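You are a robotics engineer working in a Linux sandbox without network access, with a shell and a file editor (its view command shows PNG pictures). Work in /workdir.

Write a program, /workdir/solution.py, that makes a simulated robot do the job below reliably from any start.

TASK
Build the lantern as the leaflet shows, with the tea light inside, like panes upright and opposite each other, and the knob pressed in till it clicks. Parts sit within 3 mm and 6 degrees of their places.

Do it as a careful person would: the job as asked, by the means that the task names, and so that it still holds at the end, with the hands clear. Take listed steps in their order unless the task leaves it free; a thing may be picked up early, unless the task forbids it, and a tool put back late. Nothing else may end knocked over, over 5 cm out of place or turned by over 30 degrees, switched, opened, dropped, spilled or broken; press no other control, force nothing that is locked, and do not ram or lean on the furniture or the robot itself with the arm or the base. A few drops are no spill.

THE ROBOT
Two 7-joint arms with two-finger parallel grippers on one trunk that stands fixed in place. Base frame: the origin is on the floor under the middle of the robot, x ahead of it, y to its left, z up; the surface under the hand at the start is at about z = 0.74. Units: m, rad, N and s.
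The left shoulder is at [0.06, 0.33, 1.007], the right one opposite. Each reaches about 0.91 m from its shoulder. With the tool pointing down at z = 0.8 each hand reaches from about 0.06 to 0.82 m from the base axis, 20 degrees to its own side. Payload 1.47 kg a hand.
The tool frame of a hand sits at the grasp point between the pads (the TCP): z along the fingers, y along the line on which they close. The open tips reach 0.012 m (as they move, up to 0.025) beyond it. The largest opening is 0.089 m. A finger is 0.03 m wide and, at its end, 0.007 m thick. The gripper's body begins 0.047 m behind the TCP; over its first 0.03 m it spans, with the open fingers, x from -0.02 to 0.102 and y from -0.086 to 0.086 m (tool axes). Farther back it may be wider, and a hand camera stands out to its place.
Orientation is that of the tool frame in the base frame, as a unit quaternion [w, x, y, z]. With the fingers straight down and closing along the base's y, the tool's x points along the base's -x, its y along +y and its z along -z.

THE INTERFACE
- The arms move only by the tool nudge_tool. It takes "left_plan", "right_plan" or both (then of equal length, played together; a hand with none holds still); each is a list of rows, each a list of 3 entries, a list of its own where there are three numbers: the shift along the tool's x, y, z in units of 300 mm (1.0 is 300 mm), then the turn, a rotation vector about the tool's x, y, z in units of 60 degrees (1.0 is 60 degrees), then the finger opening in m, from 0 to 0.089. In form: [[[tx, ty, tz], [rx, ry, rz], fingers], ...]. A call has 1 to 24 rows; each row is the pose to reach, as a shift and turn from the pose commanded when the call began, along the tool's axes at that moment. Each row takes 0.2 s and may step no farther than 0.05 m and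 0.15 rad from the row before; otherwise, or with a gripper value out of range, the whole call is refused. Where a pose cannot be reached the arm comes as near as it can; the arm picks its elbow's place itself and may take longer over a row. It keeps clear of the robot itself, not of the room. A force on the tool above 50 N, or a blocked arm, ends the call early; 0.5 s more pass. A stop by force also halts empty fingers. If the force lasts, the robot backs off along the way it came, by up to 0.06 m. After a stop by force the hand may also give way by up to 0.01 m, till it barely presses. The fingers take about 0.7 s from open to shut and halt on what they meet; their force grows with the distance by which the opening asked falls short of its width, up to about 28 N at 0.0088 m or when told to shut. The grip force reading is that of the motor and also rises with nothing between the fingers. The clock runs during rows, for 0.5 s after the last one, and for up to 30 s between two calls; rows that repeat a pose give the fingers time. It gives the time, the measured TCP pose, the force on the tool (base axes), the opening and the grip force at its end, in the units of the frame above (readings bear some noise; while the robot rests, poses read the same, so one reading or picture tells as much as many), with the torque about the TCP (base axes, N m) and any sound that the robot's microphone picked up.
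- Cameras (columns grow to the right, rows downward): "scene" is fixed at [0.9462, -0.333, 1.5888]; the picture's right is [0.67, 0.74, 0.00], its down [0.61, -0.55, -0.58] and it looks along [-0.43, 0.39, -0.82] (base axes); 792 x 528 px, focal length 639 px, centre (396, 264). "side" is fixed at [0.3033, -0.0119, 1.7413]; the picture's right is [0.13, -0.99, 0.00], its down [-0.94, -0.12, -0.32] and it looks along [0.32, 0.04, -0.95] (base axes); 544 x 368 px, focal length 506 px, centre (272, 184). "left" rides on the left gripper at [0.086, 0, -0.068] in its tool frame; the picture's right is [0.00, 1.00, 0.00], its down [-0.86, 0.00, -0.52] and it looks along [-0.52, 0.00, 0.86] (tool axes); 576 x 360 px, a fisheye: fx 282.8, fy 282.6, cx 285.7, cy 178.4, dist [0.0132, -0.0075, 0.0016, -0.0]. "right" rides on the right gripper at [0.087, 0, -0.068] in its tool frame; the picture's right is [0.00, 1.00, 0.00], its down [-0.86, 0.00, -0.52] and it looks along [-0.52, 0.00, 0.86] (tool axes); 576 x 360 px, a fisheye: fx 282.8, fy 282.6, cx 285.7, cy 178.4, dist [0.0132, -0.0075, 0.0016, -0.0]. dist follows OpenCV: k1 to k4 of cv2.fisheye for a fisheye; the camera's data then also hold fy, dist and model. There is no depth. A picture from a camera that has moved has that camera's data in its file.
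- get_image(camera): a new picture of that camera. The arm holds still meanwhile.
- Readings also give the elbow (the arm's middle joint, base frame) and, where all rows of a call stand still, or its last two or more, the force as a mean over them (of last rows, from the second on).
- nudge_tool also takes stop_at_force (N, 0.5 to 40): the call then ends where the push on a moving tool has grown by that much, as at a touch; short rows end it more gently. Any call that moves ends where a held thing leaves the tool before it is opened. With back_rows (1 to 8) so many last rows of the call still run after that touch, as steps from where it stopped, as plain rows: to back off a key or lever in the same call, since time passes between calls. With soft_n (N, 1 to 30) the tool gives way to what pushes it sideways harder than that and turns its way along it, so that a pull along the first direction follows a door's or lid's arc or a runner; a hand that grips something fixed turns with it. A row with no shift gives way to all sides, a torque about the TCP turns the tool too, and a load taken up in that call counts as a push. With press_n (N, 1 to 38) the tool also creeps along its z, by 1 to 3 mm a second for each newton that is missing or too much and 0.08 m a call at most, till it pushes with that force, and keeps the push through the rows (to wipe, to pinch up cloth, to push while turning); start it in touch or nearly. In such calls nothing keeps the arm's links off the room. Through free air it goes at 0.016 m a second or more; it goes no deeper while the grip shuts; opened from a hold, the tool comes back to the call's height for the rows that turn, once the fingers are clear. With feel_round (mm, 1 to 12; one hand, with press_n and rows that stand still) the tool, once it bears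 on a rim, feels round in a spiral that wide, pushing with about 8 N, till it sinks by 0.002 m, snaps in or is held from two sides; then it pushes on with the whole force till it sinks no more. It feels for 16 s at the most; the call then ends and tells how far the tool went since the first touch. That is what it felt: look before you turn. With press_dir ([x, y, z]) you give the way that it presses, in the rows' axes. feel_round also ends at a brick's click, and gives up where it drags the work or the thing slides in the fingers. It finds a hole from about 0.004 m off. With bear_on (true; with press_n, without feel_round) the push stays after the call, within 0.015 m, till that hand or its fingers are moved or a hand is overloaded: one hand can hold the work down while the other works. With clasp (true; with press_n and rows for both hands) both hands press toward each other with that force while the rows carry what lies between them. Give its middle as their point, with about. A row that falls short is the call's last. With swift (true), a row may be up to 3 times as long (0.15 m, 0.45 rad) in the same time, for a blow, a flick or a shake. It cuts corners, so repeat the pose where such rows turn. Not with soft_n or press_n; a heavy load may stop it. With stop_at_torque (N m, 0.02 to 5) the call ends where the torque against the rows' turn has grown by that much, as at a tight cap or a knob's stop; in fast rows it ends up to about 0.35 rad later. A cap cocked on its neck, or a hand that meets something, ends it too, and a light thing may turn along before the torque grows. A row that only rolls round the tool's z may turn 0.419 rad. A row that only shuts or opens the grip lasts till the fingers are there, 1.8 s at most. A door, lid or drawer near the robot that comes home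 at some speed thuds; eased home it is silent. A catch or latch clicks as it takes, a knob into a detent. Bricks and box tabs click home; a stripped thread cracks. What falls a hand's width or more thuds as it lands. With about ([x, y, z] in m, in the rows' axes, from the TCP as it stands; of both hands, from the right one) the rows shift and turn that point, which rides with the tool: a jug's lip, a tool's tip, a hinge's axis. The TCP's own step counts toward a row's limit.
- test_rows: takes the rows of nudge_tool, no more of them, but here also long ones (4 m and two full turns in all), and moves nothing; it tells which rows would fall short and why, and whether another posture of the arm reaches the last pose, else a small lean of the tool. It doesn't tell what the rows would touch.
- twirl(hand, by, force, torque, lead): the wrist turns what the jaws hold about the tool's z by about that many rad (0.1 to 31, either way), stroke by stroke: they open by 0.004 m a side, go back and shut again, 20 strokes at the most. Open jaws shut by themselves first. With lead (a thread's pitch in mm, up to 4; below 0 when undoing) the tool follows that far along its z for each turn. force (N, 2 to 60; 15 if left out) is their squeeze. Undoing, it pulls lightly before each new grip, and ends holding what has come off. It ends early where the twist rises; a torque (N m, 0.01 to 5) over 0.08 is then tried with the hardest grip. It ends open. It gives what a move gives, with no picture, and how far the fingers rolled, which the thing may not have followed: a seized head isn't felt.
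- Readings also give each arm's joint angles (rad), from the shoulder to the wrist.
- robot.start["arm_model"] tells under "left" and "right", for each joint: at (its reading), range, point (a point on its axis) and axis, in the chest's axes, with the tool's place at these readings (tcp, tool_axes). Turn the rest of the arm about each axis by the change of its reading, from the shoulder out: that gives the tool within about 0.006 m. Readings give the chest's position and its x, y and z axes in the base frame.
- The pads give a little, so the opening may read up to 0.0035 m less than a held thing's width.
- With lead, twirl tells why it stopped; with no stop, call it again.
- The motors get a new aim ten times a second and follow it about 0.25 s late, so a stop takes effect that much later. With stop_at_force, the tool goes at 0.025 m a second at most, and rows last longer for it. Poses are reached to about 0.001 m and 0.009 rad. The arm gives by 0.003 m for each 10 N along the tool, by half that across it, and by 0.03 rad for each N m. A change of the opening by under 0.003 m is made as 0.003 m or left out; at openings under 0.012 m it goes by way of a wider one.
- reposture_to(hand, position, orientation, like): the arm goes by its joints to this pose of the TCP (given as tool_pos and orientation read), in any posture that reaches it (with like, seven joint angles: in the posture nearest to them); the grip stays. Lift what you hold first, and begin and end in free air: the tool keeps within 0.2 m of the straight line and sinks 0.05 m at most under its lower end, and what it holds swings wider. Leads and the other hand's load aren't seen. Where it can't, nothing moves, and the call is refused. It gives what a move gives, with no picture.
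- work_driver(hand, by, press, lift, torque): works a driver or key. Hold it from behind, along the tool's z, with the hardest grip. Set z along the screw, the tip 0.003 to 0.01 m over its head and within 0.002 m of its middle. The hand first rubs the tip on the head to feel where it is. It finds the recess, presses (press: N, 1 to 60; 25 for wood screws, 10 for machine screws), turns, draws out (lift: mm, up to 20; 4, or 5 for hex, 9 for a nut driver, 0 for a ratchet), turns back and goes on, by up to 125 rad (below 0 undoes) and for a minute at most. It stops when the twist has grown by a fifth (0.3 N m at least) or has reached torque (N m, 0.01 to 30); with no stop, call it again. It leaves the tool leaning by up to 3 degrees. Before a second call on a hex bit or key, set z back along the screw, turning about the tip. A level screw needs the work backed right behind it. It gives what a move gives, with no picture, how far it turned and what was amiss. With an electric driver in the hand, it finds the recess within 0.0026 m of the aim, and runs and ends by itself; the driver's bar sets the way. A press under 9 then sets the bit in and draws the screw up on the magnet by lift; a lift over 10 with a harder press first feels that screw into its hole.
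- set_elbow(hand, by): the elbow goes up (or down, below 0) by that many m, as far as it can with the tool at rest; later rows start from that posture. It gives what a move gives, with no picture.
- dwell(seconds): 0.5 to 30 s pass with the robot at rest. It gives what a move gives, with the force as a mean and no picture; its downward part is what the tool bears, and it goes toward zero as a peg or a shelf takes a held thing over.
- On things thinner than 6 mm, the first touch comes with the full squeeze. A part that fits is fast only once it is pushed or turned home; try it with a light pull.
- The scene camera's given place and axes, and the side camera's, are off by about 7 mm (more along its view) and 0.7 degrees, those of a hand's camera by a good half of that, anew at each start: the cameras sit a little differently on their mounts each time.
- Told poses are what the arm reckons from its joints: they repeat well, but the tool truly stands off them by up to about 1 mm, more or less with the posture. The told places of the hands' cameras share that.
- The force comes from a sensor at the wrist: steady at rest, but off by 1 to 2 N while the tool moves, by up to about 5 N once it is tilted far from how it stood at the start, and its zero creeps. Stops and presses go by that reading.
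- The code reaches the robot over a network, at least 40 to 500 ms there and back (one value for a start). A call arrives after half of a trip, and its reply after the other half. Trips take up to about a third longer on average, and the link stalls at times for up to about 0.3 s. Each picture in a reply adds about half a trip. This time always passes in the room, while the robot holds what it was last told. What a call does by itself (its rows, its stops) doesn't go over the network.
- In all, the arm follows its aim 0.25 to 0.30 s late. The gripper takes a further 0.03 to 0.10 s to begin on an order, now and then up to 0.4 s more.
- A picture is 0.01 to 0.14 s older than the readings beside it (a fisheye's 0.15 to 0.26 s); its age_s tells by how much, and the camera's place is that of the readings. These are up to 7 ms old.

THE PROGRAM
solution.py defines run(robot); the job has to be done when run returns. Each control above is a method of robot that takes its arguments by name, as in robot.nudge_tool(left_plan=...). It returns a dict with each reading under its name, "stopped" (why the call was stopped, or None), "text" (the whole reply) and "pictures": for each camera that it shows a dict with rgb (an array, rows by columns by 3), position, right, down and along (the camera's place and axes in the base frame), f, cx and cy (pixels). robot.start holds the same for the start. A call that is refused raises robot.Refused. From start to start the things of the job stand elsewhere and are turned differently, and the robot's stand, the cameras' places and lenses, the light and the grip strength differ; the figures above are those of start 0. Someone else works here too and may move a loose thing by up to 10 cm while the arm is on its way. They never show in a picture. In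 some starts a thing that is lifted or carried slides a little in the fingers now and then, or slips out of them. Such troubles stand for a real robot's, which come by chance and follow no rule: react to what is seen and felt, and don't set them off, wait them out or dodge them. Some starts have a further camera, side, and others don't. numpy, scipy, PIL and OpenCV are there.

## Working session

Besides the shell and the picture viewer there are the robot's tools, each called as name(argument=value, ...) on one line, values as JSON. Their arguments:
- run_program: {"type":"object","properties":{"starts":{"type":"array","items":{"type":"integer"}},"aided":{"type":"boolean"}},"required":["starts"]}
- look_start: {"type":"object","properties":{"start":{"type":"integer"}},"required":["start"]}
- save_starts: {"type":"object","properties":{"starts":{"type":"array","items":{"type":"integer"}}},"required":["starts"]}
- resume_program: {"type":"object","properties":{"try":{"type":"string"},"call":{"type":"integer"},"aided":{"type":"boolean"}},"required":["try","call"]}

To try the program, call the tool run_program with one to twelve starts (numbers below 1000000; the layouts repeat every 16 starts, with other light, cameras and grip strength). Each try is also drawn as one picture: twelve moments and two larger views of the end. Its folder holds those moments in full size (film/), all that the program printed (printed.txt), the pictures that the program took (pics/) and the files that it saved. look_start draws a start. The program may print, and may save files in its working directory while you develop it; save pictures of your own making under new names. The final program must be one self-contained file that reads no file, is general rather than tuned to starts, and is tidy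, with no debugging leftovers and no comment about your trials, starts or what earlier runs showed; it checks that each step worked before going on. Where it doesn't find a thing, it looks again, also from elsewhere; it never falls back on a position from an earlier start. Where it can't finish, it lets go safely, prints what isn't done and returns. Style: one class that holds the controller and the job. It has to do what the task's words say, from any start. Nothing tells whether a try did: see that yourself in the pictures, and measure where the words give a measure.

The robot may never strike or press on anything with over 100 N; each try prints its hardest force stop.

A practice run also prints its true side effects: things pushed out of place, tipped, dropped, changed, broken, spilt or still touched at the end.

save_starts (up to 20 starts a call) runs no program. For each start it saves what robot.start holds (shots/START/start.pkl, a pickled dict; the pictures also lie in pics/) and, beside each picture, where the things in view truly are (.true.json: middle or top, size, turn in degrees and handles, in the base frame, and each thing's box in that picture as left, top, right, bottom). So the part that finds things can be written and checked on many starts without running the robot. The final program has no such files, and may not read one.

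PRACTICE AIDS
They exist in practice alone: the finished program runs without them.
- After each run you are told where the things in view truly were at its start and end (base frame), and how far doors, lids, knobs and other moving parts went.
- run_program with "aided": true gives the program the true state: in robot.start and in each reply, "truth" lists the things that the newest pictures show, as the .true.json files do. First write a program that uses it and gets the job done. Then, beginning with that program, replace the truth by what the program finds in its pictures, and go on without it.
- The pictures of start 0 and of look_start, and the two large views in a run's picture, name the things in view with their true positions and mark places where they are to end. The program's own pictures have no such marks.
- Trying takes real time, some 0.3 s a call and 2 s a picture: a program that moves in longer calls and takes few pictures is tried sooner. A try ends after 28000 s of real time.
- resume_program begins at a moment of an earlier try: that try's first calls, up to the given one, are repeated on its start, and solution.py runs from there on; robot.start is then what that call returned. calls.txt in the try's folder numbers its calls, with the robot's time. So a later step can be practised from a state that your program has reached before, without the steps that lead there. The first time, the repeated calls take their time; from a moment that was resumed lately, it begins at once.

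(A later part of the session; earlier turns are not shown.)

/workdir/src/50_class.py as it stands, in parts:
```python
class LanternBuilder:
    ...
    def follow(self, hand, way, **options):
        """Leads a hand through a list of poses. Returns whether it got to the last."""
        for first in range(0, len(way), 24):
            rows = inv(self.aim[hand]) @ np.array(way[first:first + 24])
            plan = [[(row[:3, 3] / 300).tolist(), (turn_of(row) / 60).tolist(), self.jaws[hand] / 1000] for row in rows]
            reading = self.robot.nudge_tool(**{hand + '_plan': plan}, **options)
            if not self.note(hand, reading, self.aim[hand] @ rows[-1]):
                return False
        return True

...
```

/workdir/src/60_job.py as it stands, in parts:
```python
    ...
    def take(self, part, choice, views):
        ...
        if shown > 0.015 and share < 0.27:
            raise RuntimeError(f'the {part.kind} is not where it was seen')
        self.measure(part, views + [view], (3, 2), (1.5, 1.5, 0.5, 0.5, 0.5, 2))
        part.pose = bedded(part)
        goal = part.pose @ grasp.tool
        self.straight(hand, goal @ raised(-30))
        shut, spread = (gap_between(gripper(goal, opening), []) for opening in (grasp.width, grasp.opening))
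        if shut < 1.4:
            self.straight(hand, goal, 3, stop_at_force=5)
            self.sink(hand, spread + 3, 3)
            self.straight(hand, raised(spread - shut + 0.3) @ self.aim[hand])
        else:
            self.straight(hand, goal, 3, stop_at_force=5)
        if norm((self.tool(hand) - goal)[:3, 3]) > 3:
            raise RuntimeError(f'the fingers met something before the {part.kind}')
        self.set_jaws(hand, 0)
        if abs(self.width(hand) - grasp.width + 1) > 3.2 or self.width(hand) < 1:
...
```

View /workdir/view/a.png

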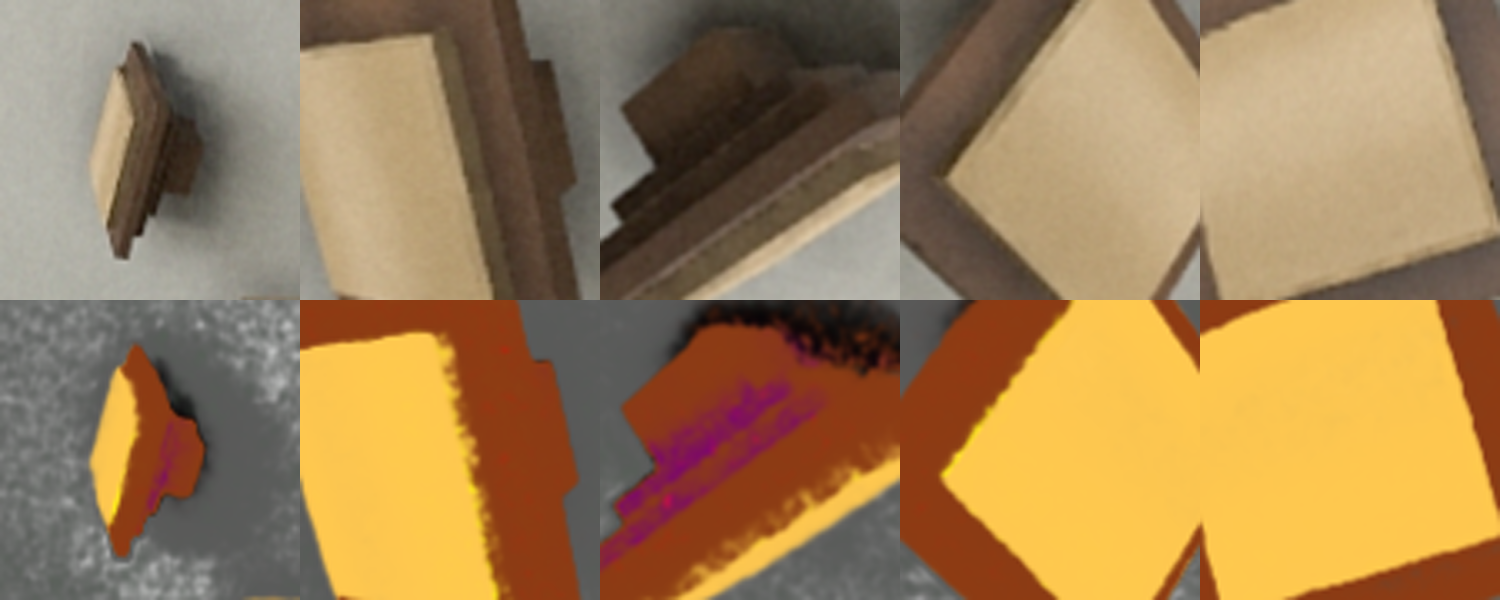

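```bash
cd /workdir; awk '/^#6(29|3[0-9]|4[0-9]|50) /{p=1} /^#651 /{exit} p' runs/028_start91/log.txt | grep -v "fit base" | sed -e 's/nudge_tool //; s/stop_at_force/saf/; s/ moved .* ERR/ ERR/; s/  */ /g; s/, .press_dir.: \[[^]]*\]//; s/stopped in row.*/STOP/' | cut -c1-150 | head -70
```

```text
#629 pic right
#630 pic left
 fit roof v=2 q=0.60 at [496.86 56. 863.06] ERR [-2.12 -1.75 -2.91] yaw -0.4 tilt 1.0/0
 fit knob v=2 q=0.57 at [497.16 57.97 926.41] ERR [-2.46 -1.72 -1.6 ] yaw -22.9 tilt 3.1/2
 fit knob v=2 q=0.61 at [497.07 57.89 926.4 ] ERR [-2.49 -1.74 -1.62] yaw -22.9 tilt 3.7/2
 fit knob v=2 q=0.58 at [497.11 57.96 926.54] ERR [-2.54 -1.79 -1.47] yaw -22.9 tilt 2.7/2
 fit knob v=2 q=0.56 at [497.18 57.96 926.4 ] ERR [-2.44 -1.71 -1.61] yaw -22.9 tilt 3.2/2
 fit knob v=2 q=0.59 at [497.09 57.89 926.35] ERR [-2.46 -1.7 -1.67] yaw -22.9 tilt 3.8/2
 fit knob v=2 q=0.56 at [497.27 58.08 926.44] ERR [-2.43 -1.7 -1.57] yaw -22.9 tilt 2.4/2
 fit knob v=2 q=0.20 at [500.54 63.61 915.07] ERR [ 0.17 3.02 -12.96] yaw -22.9 tilt 4.4/2
 fit knob v=2 q=0.03 at [495.8 55.88 908.6 ] ERR [ -3.12 -2.9 -19.54] yaw -22.9 tilt 10.4/2
 fit knob v=2 q=0.22 at [502.07 63.84 912.21] ERR [ 1.27 2.79 -15.89] yaw -23.0 tilt 8.4/2
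#631 t=1488.2 right n=5 {} p=[487.3 45.4 930.2] w=17.6 F=[0.5, -0.4, -0.2] 
> insert ['right', 'knob']
#632 t=1490.0 right n=9 {'saf': 3} p=[487.2 45.4 925.8] w=17.6 F=[0.8, -0.7, -0.1] STOP
#633 t=1491.8 right n=6 {'press_n': 6} p=[487.7 45.6 925.2] w=17.6 F=[-0.1, -1.0, 5.8] 
#634 t=1493.5 right n=6 {'press_n': 11} p=[487.5 45.5 924.4] w=17.6 F=[-0.2, -1.7, 10.0] 
#635 t=1495.3 right n=6 {'press_n': 2} p=[486.9 45.6 924.6] w=17.6 F=[1.6, -0.7, 3.5] 
#636 pic right
#637 pic left
 fit roof v=2 q=0.64 at [495.49 54.86 863.76] ERR [-2.46 -3.9 -2.22] yaw -0.4 tilt 1.0/0
 fit knob v=2 q=0.48 at [496.02 55.63 904.11] ERR [-2.03 -2.4 -0.89] yaw -22.4 tilt 0.4/1
 fit knob v=2 q=0.45 at [495.74 55.37 903.89] ERR [-2.06 -2.41 -1.11] yaw -22.4 tilt 1.9/1
 fit knob v=2 q=0.45 at [497.51 57.61 904.62] ERR [-1.55 -1.65 -0.53] yaw -22.4 tilt 10.6/1
 fit knob v=2 q=0.26 at [497.45 57.01 894.03] ERR [ -0.68 -1.05 -10.97] yaw -22.4 tilt 0.9/1
 fit knob v=2 q=0.28 at [493.48 56.55 897.61] ERR [-3.37 -0.27 -7.55] yaw -22.4 tilt 10.6/1
 fit knob v=2 q=0.32 at [501.12 61.63 897.72] ERR [ 1.94 2.33 -7.46] yaw -22.3 tilt 11.3/1
 fit knob v=2 q=0.21 at [495.12 53.62 890.89] ERR [ -2.7 -4.08 -14.12] yaw -22.5 tilt 2.2/1
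 fit knob v=2 q=0.21 at [492.32 51.22 891.34] ERR [ -4.38 -5.25 -13.88] yaw -22.6 tilt 12.9/1
 fit knob v=2 q=0.21 at [498.33 58.46 892.64] ERR [ -0.58 -0.52 -12.46] yaw -22.3 tilt 8.6/1
#638 t=1498.5 right n=6 {'press_n': 9} p=[487.4 45.6 924.4] w=17.6 F=[-0.2, -1.1, 8.4] 
#639 t=1500.2 right n=6 {'press_n': 14} p=[487.4 45.4 923.3] w=17.6 F=[-0.2, -1.4, 14.4] 
#640 t=1502.0 right n=6 {'press_n': 2} p=[487. 45.2 923.7] w=17.6 F=[1.3, -0.3, 1.3] 
#641 pic right
#642 pic left
 fit roof v=2 q=0.58 at [495.3 53.85 863.86] ERR [-2.68 -3.92 -2.12] yaw -0.6 tilt 0.9/0
 fit knob v=2 q=0.49 at [496.34 55.54 903.42] ERR [-2.06 -2.89 -0.6 ] yaw -22.4 tilt 3.7/1
 fit knob v=2 q=0.50 at [496.13 54.22 903.33] ERR [-2.04 -3.74 -0.67] yaw -22.5 tilt 1.1/1
 fit knob v=2 q=0.46 at [496.94 56.03 903.47] ERR [-1.82 -2.71 -0.59] yaw -22.3 tilt 6.8/1
 fit knob v=2 q=0.60 at [496.31 53.64 902.94] ERR [-1.85 -4.41 -1.06] yaw -22.4 tilt 1.1/1
 fit knob v=2 q=0.34 at [494.05 51.6 901.36] ERR [-3.22 -5.39 -2.73] yaw -22.6 tilt 8.0/1
 fit knob v=2 q=0.47 at [497.79 56.52 903.69] ERR [-1.41 -2.65 -0.47] yaw -22.2 tilt 10.7/1
 fit knob v=2 q=0.13 at [494.7 54.79 889.03] ERR [ -3.22 -3.15 -14.97] yaw -22.4 tilt 0.6/1
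 fit knob v=2 q=0.25 at [496.26 56.27 885.15] ERR [ -1.16 -1.11 -18.89] yaw -22.4 tilt 5.4/1
 fit knob v=2 q=0.36 at [499.6 60.42 885.01] ERR [ 0.46 1.09 -19.16] yaw -22.3 tilt 11.2/1
#643 t=1505.0 right n=6 {'press_n': 12} p=[487.6 45.2 923.3] w=17.6 F=[-0.8, -0.4, 11.2] 
#644 t=1506.8 right n=6 {'press_n': 17} p=[487.6 45.5 922.7] w=17.6 F=[-1.0, -1.5, 16.7] 
#645 t=1508.7 right n=6 {'press_n': 2} p=[486.8 45.4 923. ] w=17.6 F=[1.7, -0.4, 2.9] 
#646 pic right
#647 pic left
 fit roof v=2 q=0.64 at [494.86 53.72 864. ] ERR [-3.13 -4.06 -1.97] yaw -1.0 tilt 0.9/0
 fit knob v=2 q=0.59 at [496.57 52.84 903.05] ERR [-1.22 -4.86 0.04] yaw -22.6 tilt 2.3/1
 fit knob v=2 q=0.45 at [496.01 52.04 903.46] ERR [-1.3 -5.06 0.39] yaw -22.6 tilt 7.2/1
 fit knob v=2 q=0.52 at [497.64 56.2 903.23] ERR [-1.58 -3.1 0.06] yaw -22.5 tilt 11.4/1
 fit knob v=2 q=0.46 at [494.53 50.82 899.61] ERR [-3.7 -7.28 -3.4 ] yaw -22.5 tilt 1.6/1
 fit knob v=2 q=0.31 at [491.91 46.66 898.83] ERR [-4.89 -9.86 -4.38] yaw -22.7 tilt 12.3/1
 fit knob v=2 q=0.48 at [494.58 51.03 898.48] ERR [-4.27 -7.77 -4.6 ] yaw -22.4 tilt 7.5/1
 fit knob v=2 q=0.26 at [493.5 53.23 890.83] ERR [ -4.49 -4.74 -12.17] yaw -22.5 tilt 0.2/1
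 fit knob v=2 q=0.30 at [495.93 54.64 884.34] ERR [ -1.41 -2.55 -18.72] yaw -22.6 tilt 6.7/1
 fit knob v=2 q=0.25 at [495.74 55.35 890.81] ERR [ -3.16 -3.62 -12.29] yaw -22.5 tilt 8.5/1
< insert 3.2s 
#648 t=1511.2 right n=3 {} p=[486.4 45.6 930.7] w=17.6 F=[0.7, -0.5, -1.0] 
#649 pic right
#650 pic left
 fit roof v=2 q=0.34 at [495.53 52.9 863.87] ERR [-1.52 -5.86 -9.11] yaw -0.9 tilt 1.0/0
 fit knob v=2 q=0.44 at [496.16 52.94 911.12] ERR [-1.57 -4.69 0.11] yaw -22.4 tilt 2.9/1
 fit knob v=2 q=0.51 at [495.87 52.63 911.14] ERR [-1.29 -4.42 0.05] yaw -22.4 tilt 8.0/1
 fit knob v=2 q=0.48 at [496.33 53.26 911.3 ] ERR [-1.53 -4.53 0.29] yaw -22.4 tilt 1.6/1
 fit knob v=2 q=0.42 at [493.84 52.02 908.02] ERR [-4.05 -5.88 -2.98] yaw -22.4 tilt 1.0/1
 fit knob v=2 q=0.42 at [494.59 51.85 910.28] ERR [-2.92 -5.36 -0.77] yaw -22.6 tilt 5.9/1
```

```bash
cd /workdir; wc -l src/*.py; ls; ls dev; cat build.sh
```

```text
  188 src/10_head.py
   33 src/20_parts.py
  116 src/25_kinds.py
  281 src/30_vision.py
  119 src/40_arm.py
  400 src/50_class.py
  613 src/60_job.py
 1750 total
build.sh
dev
pics
runs
shots
solution.py
src
start0
view
around.py
bench.py
cal0.py
cal1.py
collect1.py
colours.pkl
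cover.py
coverage.py
drops
dropsim.py
e.py
ed.py
exp_drill.py
exp_knob.py
exp_mini.py
exp_res.py
exp_survey.py
fix0_left.npy
gauge_eval.py
gauges.py
ge2.py
ge3.py
head0.py
kin0.py
kin1.py
knobs.py
lean.py
lg.sh
lg2.sh
lib0.py
m1.py
meas0.py
mont.py
pics.py
pm.py
pm2.py
replay.py
res.sh
restock.py
sketch.py
story.sh
summ.py
t1.py
t10.py
t11.py
t2.py
t3.py
t4.py
t5.py
t6.py
t7.py
t8.py
t9.py
t_common.py
track.py
vis0.py
wrap.py
#!/bin/bash
# build.sh [experiment.py] : dev build with logging; build.sh final : clean build
cd /workdir
if [ "$1" = final ]; then cat src/[0-9]*.py > solution.py; else cat src/[0-9]*.py $1 dev/wrap.py > solution.py; fi
python -c "import ast;ast.parse(open('solution.py').read())"
```

```bash
cd /workdir; cat src/10_head.py src/20_parts.py src/25_kinds.py
```

```text
"""Builds the wooden lantern with two arms, guided by the two hand cameras and by touch.

Lengths are in millimetres and angles in degrees (joints in radians); a pose is a 4 x 4 matrix.
Every thing is modelled as a few coloured convex solids. The models serve to find things in
pictures, to measure them by their edges, and to keep the hands clear of them.
"""
import contextlib
import itertools
from types import SimpleNamespace as Record

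import cv2
import numpy as np
from numpy.linalg import inv, norm
from scipy import ndimage
from scipy.spatial import ConvexHull
from scipy.spatial.transform import Rotation

HANDS = ('left', 'right')
TABLE = 740.0
UP = np.array([0.0, 0.0, 1.0])
ANY_WAY = (3, 3, 3, 8, 8, 8)
LIGHT, DARK, RED, GREEN, WHITE, BRASS, PLAIN, BLACK = range(8)


def other_hand(hand):
    return HANDS[hand == 'left']


def among(thing, things):
    return any(thing is other for other in things)


def pose(at=(0, 0, 0), turn=(0, 0, 0)):
    result = np.eye(4)
    result[:3, :3] = Rotation.from_rotvec(turn, degrees=True).as_matrix()
    result[:3, 3] = at
    return result


def yawed(angle, at=(0, 0, 0)):
    return pose(at, (0, 0, angle))


def raised(height):
    return pose((0, 0, height))


def moved(by, points):
    return np.asarray(points, float) @ by[:3, :3].T + by[:3, 3]


def turn_of(matrix):
    return Rotation.from_matrix(matrix[..., :3, :3]).as_rotvec(degrees=True)


def tilt_of(where):
    return np.degrees(np.arccos(np.clip(where[2, 2], -1, 1)))


def levelled(where, height):
    return yawed(np.degrees(np.arctan2(where[1, 0], where[0, 0])), (*where[:2, 3], height))


def carry(things, goal):
    """Moves things as one, the first of them to a goal."""
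    change = goal @ inv(things[0].pose)
    for thing in things:
        thing.pose = change @ thing.pose


def unit(vectors):
    return vectors / (norm(vectors, axis=-1, keepdims=True) + 1e-12)


def slab(width, depth, low, high, at=(0, 0), corner=0.0):
    """Vertices of a box, its upright edges cut back by corner."""
    return [(at[0] + sx * (width / 2 - a), at[1] + sy * (depth / 2 - b), z)
            for sx in (-1, 1) for sy in (-1, 1) for z in (low, high) for a, b in {(corner, 0), (0, corner)}]


def lathed(*rings, sides=20):
    """Vertices of a round body through rings of (radius, height)."""
    angles = np.arange(sides) * 2 * np.pi / sides
    return [(r * np.cos(a), r * np.sin(a), z) for r, z in rings for a in angles]


def shape(*solids, up=(0, 0, 1)):
    """Faces, edge samples and skin samples of solids given as (vertices, side colour, cap colour).

    White stands out from the table only on faces that look up.
    """
    faces, colours, edges, skin = [], [], [], []
    for vertices, side, cap in solids:
        hull = ConvexHull(vertices)
        _, first, face_of = np.unique(hull.equations.round(4) + 0.0, axis=0, return_index=True, return_inverse=True)
        planes, face_of = hull.equations[first], face_of.ravel()
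        colour = np.where(abs(planes[:, 2]) > 0.9, cap, side)
        colour[(colour == WHITE) & (planes[:, :3] @ up < 0.5)] = PLAIN
        faces.append(planes)
        colours.append(colour)
        for triangle, neighbours, face in zip(hull.points[hull.simplices], hull.neighbors, face_of):
            for k, other in enumerate(face_of[neighbours]):
                a, b = np.delete(triangle, k, 0)
                length = norm(b - a)
                if face < other and length > 1.2:
                    count, trim = int(length // 3) + 1, min(1.5, length / 3) / length
                    for share in trim + (np.arange(count) + 0.5) / count * (1 - 2 * trim):
                        edges.append([*(a + share * (b - a)), *unit(b - a), *planes[face, :3], *planes[other, :3],
                                      colour[face], colour[other]])
            steps = int(norm(triangle - np.roll(triangle, 1, 0), axis=1).max() // 5) + 1
            mix = np.array([(i, j, steps - i - j) for i in range(steps + 1) for j in range(steps + 1 - i)]) / steps
            skin.append(np.c_[mix @ triangle, np.tile([*planes[face, :3], colour[face]], (len(mix), 1))])
    most = max(map(len, faces))
    skin = np.vstack(skin)
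    result = Record(faces=np.array([np.resize(f, (most, 4)) for f in faces]), edges=np.array(edges),
                    colours=np.array([np.resize(c, most) for c in colours]),
                    low=skin[:, :3].min(0), high=skin[:, :3].max(0))
    result.middle, result.radius = (result.low + result.high) / 2, norm(result.high - result.low) / 2
    skin = skin[np.unique(np.c_[skin[:, :3] // 4, skin[:, 3:].round()], axis=0, return_index=True)[1]]
    skin = np.random.default_rng(0).permutation(skin[distance(result, skin[:, :3] + 0.3 * skin[:, 3:6]) > 0])
    result.skin, result.normals, result.tints = skin[:, :3], skin[:, 3:6], skin[:, 6].astype(int)
    result.probes = outline_probes(result)
    return result


def outline_probes(form):
    """Pairs of points just inside and outside a shape's edges: inner, outer, edge, two normals, colour, crease."""
    edges = form.edges.copy()
    swap = edges[:, 12] > edges[:, 13]
    edges[swap, 6:] = edges[swap][:, [9, 10, 11, 6, 7, 8, 13, 12]]
    points, first, second, crease = edges[:, :3], edges[:, 6:9], edges[:, 9:12], edges[:, 12:13] != edges[:, 13:]
    outward = unit(np.where(crease, second - first * (first * second).sum(1, keepdims=True), first + second))
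    inner, outer = points - 3.5 * outward, points + 4 * outward
    inner = np.where(distance(form, inner)[:, None] > 0.1, points - 2 * outward, inner)
    keep = (edges[:, 12] < PLAIN) & (distance(form, outer) > np.where(crease[:, 0], 0.5, 2))
    keep &= ~crease[:, 0] | (distance(form, inner + 0.3 * first) > 0)
    return np.random.default_rng(0).permutation(np.c_[inner, outer, points, first, second, edges[:, 12], crease][keep])[:120]


def distance(form, points):
    """How far points lie outside a shape, measured square to its faces; below zero inside."""
    heights = points @ form.faces.reshape(-1, 4)[:, :3].T + form.faces[..., 3].ravel()
    return heights.reshape(len(points), *form.faces.shape[:2]).max(2).min(1)


def cast(things, origin, rays):
    """Depth and colour of what rays from origin meet first; PLAIN where they meet no thing."""
    depth, colour = np.full(len(rays), np.inf), np.full(len(rays), PLAIN)
    for thing in things:
        form, start = thing.shape, moved(inv(thing.pose), origin)
        local = rays @ thing.pose[:3, :3]
        near = np.flatnonzero(norm(np.cross(local, form.middle - start), axis=1) < form.radius)
        if not len(near):
            continue
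        slope = (local[near] @ form.faces.reshape(-1, 4)[:, :3].T).reshape(len(near), *form.faces.shape[:2]) + 1e-12
        reach = -(form.faces[..., :3] @ start + form.faces[..., 3]) / slope
        entries = np.where(slope < 0, reach, -np.inf)
        enter = entries.max(2)
        enter[(enter > np.where(slope > 0, reach, np.inf).min(2)) | (enter < 0)] = np.inf
        rows, solid = np.arange(len(near)), enter.argmin(1)
        nearer = enter[rows, solid] < depth[near]
        depth[near[nearer]] = enter[rows, solid][nearer]
        colour[near[nearer]] = form.colours[solid, entries[rows, solid].argmax(1)][nearer]
    return depth, colour


def project(view, points):
    """Pixels of points in a fisheye view."""
    local = (points - view.pose[:3, 3]) @ view.pose[:3, :3]
    aside = np.hypot(local[..., 0], local[..., 1]) + 1e-9
    angle = np.arctan2(aside, local[..., 2])
    bent = angle * np.polyval(view.lens, np.minimum(angle, 1.4) ** 2)
    return local[..., :2] * (bent / aside)[..., None] * view.focal + view.centre


def rays_of(view, pixels):
    flat = (pixels - view.centre) / view.focal
    angle = bent = norm(flat, axis=-1) + 1e-9
    for _ in range(4):
        angle = bent / np.polyval(view.lens, angle ** 2)
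    return np.concatenate([flat * (np.sin(angle) / bent)[..., None], np.cos(angle)[..., None]], -1) @ view.pose[:3, :3].T


def sample(image, pixels):
    """Interpolated values of an image at a table of pixels."""
    return cv2.remap(image, pixels.astype(np.float32), None, cv2.INTER_CUBIC, borderMode=cv2.BORDER_REPLICATE)


# The parts. Each has its origin in the middle of the face that it stands on in the lantern.
CORNERS = [(-42, -42), (42, -42), (42, 42), (-42, 42)]
TEA_LIGHTS = [shape((lathed((18.7, 0), (18.7, 22.3)), WHITE, WHITE),
                    (lathed((2.5, 22.3), (4.5, 27.5), (4, 32), (0.8, 41.5), sides=10), BRASS, BRASS),
                    up=pose(turn=(0, tilt, 0))[2, :3]) for tilt in range(0, 181, 45)]
SHAPES = {
    'base': shape((slab(119.2, 119.2, 0, 14, corner=5), BLACK, LIGHT),
                  *[(slab(9, 9, 13, 14.05, at), LIGHT, BLACK) for at in CORNERS]),
    'tea light': TEA_LIGHTS[0],
    'post': shape((slab(18, 18, 0, 105), DARK, DARK), (slab(8, 8, -8, 113), DARK, DARK)),
    'red pane': shape((slab(73, 3, 0, 104), RED, RED)),
    'green pane': shape((slab(73, 3, 0, 104), GREEN, GREEN)),
    'frame': shape(*[(moved(yawed(90 * k), slab(118.8, 31.9, 0, 7, (0, 43.45), 0)), BLACK, LIGHT) for k in range(4)],
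                   *[(slab(10, 10, -0.05, 7.05, at), LIGHT, BLACK) for at in CORNERS]),
    'roof': shape((slab(52, 52, -6, 0), DARK, DARK), (slab(71.6, 71.6, 0, 6, corner=2), DARK, DARK),
                  (slab(57.6, 57.6, 6, 12, corner=2), DARK, DARK), (slab(43, 43, 12, 18, corner=2), DARK, DARK),
                  (slab(26, 26, 18, 34), DARK, DARK), (lathed((3.1, 33), (3.1, 34.05), sides=8), DARK, BLACK)),
    'knob': shape((lathed((1.7, -6), (2.4, -5), (2.4, 0), sides=10), BRASS, BRASS),
                  (lathed((5.5, 0), (5.5, 15), sides=16), BRASS, BRASS),
                  (lathed((7, 14), (9, 16), (9, 21.5), (6.5, 24), sides=16), BRASS, BRASS)),
    'post block': shape((slab(256, 56, 0, 16, corner=3), LIGHT, LIGHT)),
    'pane block': shape((slab(200, 100, 0, 23, corner=3), LIGHT, LIGHT)),
    'frame rest': shape((slab(110, 110, 0, 13), BLACK, BLACK)),
}
# Spots (across, up) of a pane that its star or tree covers only when it is the right way up.
MOTIFS = {'red pane': [(0.7, 67.5), (10.5, 38), (17, 57.3)], 'green pane': [(11, 33), (12, 30), (15, 30)]}


def shape_of(name, where):
    """The shape of a thing in a pose. A tilted tea light is taken to have tipped about its own y."""
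    return TEA_LIGHTS[round(tilt_of(where) / 45)] if name == 'tea light' else SHAPES[name]


def pinch(point, yaws, width, bites, spare=16, swings=range(-180, 180, 10), cost=0):
    """Grasps about a point of a part: the tool's pose in the part's frame, for each way round, swing and depth."""
    return [Record(tool=pose(point) @ yawed(yaw) @ pose(turn=(0, 180 + swing, 0)) @ raised(bite - finger_tip(width)),
                   width=width, opening=min(89, width + spare), cost=cost + 9 * rank)
            for yaw in yaws for swing in swings for rank, bite in enumerate(bites)]


def finger_tip(opening):
    """How far the finger tips reach beyond the grasp point."""
    return np.sqrt(55 ** 2 - (opening / 2 - 9) ** 2) - 30


def lying(turn, height, span, step):
    return [(yawed(yaw) @ pose(turn=turn), TABLE + height) for yaw in np.arange(0, span, step)]


def kind(count, rests, fallen=(), grasps=(), turns=(0,), flip=None, depth=0, play=0.0, shorts=(0,), sag=0):
    """Describes things of which there are count.

    rests and fallen are their attitudes as laid out and as they may come to lie. The turns about the upright,
    and the flip, leave a part looking the same. It goes into its seat by depth, has some sideways play there,
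    and is let go one of the shorts above it. A long part can slide down in the fingers by sag and still be held.
    """
    return Record(count=count, rests=rests, fallen=list(fallen), grasps=grasps, turns=turns,
                  flips=[np.eye(4)] + [flip] * (flip is not None), depth=depth, play=play, shorts=shorts, sag=sag)


def errand_to(goal, cost=0, slot=None, turn=0, short=0, via=()):
    """Where a part is to go: into a slot, with a turn and let go short of its seat, or on to the table, via some poses."""
    return Record(goal=goal, cost=cost, slot=slot, turn=turn, short=short, via=via)


def turned_over(height, axis):
    return raised(height) @ pose(turn=180 * unit(np.array(axis, float)))


def rim_grasps(offset, height, *details):
    """Grasps across any one side of a square ring."""
    return [Record(**{**vars(grasp), 'tool': yawed(turn) @ grasp.tool})
            for turn in QUARTERS for grasp in pinch((0, offset, height), (0, 180), *details)]


def end_grasps(rest, middle, length):
    """Grasps from above that take a lying part by its two ends, with the middle or the side of the fingers."""
    return [Record(tool=inv(rest) @ yawed(yaw, (middle, aside, 0.8 + finger_tip(length))) @ pose(turn=(0, 180, 0)),
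                   width=length, opening=length + 14, cost=60 + abs(aside)) for yaw in (90, 270) for aside in (0, -8, 8)]


UPRIGHT, QUARTERS, ALL_ROUND = (0, 0, 0), range(0, 360, 90), range(0, 360, 15)
PANE = kind(2, lying(UPRIGHT, 5, 180, 4), lying((90, 0, 0), 1.5, 360, 4),
            pinch((0, 0, 90), (0, 180), 3, (36, 18, 10), 20)
            + [grasp for height in (92, 52, 14) for grasp in pinch((0, 0, height), (90, 270), 73, (6, 1.2), 7, cost=40)]
            + [grasp for x, z in itertools.product((-22, 0, 22), (90, 52, 14))
               for grasp in pinch((x, 0, z), (0, 180), 3, (6,), 12, range(-180, 180, 15), cost=60)],
            (0, 180), depth=113, play=0.6, shorts=(22, 46, 72), sag=20)
KINDS = {
    'frame': kind(1, lying(UPRIGHT, 14, 90, 5), lying(UPRIGHT, 0, 90, 5), rim_grasps(43.45, 3.5, 32, (2.6, 0), 14, (-60, -45, -25, -10, 0, 10, 25, 45, 60)),
                  QUARTERS, turned_over(7, (1, 0, 0)), depth=8, play=1.6),
    'base': kind(1, lying(UPRIGHT, 0, 90, 5), (), rim_grasps(36.6, 10, 46.5, (2.5, 0), 7, (-10, 0, 10)), QUARTERS),
    'post': kind(4, lying(UPRIGHT, 16, 90, 15), lying((0, 90, 0), 9, 180, 4),
                 pinch((0, 0, 95), QUARTERS, 18, (35, 20, 12, 7, 2, -3)) + pinch((0, 0, 109), QUARTERS, 8, (3,), cost=90),
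                 flip=turned_over(105, (1, 1, 0)), depth=8, play=1.0, sag=20),
    'red pane': PANE,
    'green pane': PANE,
    'roof': kind(1, lying(UPRIGHT, 6, 90, 8), lying((180, 0, 0), 34, 90, 8) + lying((129, 0, 0), 31.5, 360, 8),
                 pinch((0, 0, 26), QUARTERS, 26, (6.5, 3, 0), 20) + pinch((0, 0, 3), QUARTERS, 71.6, (3, -8), 14, cost=90)
                 + pinch((0, 0, 16.5), QUARTERS, 71.6, (8,), 14, (-90, -80, 80, 90), cost=90),
                 QUARTERS, depth=6, play=1.4),
    'tea light': kind(1, lying(UPRIGHT, 0, 1, 1), lying((0, 90, 0), 19, 360, 15) + lying((0, 133, 0), 28.9, 360, 15),
                      pinch((0, 0, 14), ALL_ROUND, 38, (4, 0), 18, range(-180, 180, 15)), ALL_ROUND, depth=9, play=1.6),
    'knob': kind(1, lying((0, 79, 0), 5.4, 360, 12), lying((180, 0, 0), 24, 1, 1),
                 pinch((0, 0, 19), range(0, 360, 30), 18, (7.5, 5, 2.5), 14) + end_grasps(pose((0, 0, 5.4), (0, 79, 0)), 9, 30),
                 ALL_ROUND, depth=6, play=1.0),
    'post block': kind(1, lying(UPRIGHT, 0, 180, 3)),
    'pane block': kind(1, lying(UPRIGHT, 0, 180, 4)),
    'frame rest': kind(1, ()),
}
TUMBLED = [(pose(turn=turn), None) for turn in Rotation.random(1500, 0).as_rotvec(degrees=True)]
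# The leaflet's steps: each part and its place on the base. A post's grooves face its own x and y.
LEAFLET = [('tea light', raised(5)),
           *[('post', yawed(90 * k, (*at, 14))) for k, at in enumerate(CORNERS)],
           *[('red pane', yawed(0, (0, y, 14))) for y in (-42, 42)],
           *[('green pane', yawed(90, (x, 0, 14))) for x in (-42, 42)],
           ('frame', raised(119)), ('roof', raised(126)), ('knob', raised(160))]
# Where a part is tried if it does not go in, in units of its play.
TRIALS = [(0, 0), (0, 0), (0, 1), (0, -1), (1, 0), (-1, 0), (1, 1), (-1, -1), (1, -1), (-1, 1)]


def table_attitudes(name):
    spec, skin = KINDS[name], SHAPES[name].skin
    return [(turn, height) for turn, height in spec.rests + spec.fallen if moved(turn, skin)[:, 2].min() + height < TABLE + 1]


def mishaps(name):
    """Families of attitudes in which a part may be found after a fall: on the table, or on other things at any height."""
    spec = KINDS[name]
    if name == 'tea light':
        return [spec.fallen[:24], spec.fallen[24:]] + [
            [(turn, None) for turn, _ in lying((0, tilt, 0), 0, 360, 15)] for tilt in (15, 45, 90, 135)]
    return [spec.fallen, [(turn, None) for turn, _ in spec.rests + spec.fallen], TUMBLED] if spec.fallen else []


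def bedded(part):
    """A part's pose, made exact if it is close to lying on the bare table. A round part on its side gets its y level."""
    spec, where = KINDS[part.kind], part.pose
    if spec.turns == ALL_ROUND and abs(where[2, 2]) < 0.99:
        where = where @ yawed(np.degrees(np.arctan2(-where[2, 1], -where[2, 0])))
    middle = moved(where, part.shape.middle)
    for (turn, height), flip, spin in itertools.product(table_attitudes(part.kind), spec.flips, QUARTERS):
        up = (where @ flip @ yawed(spin))[:3, :3] @ turn[2, :3]
        gap = middle[2] - height - moved(turn, part.shape.middle)[2]
        if up[2] > 0.995 and abs(gap) < 2.5:
            return pose(middle - (0, 0, gap), np.degrees(np.cross(up, (0, 0, 1)))) @ pose(-middle) @ where
    return where
```

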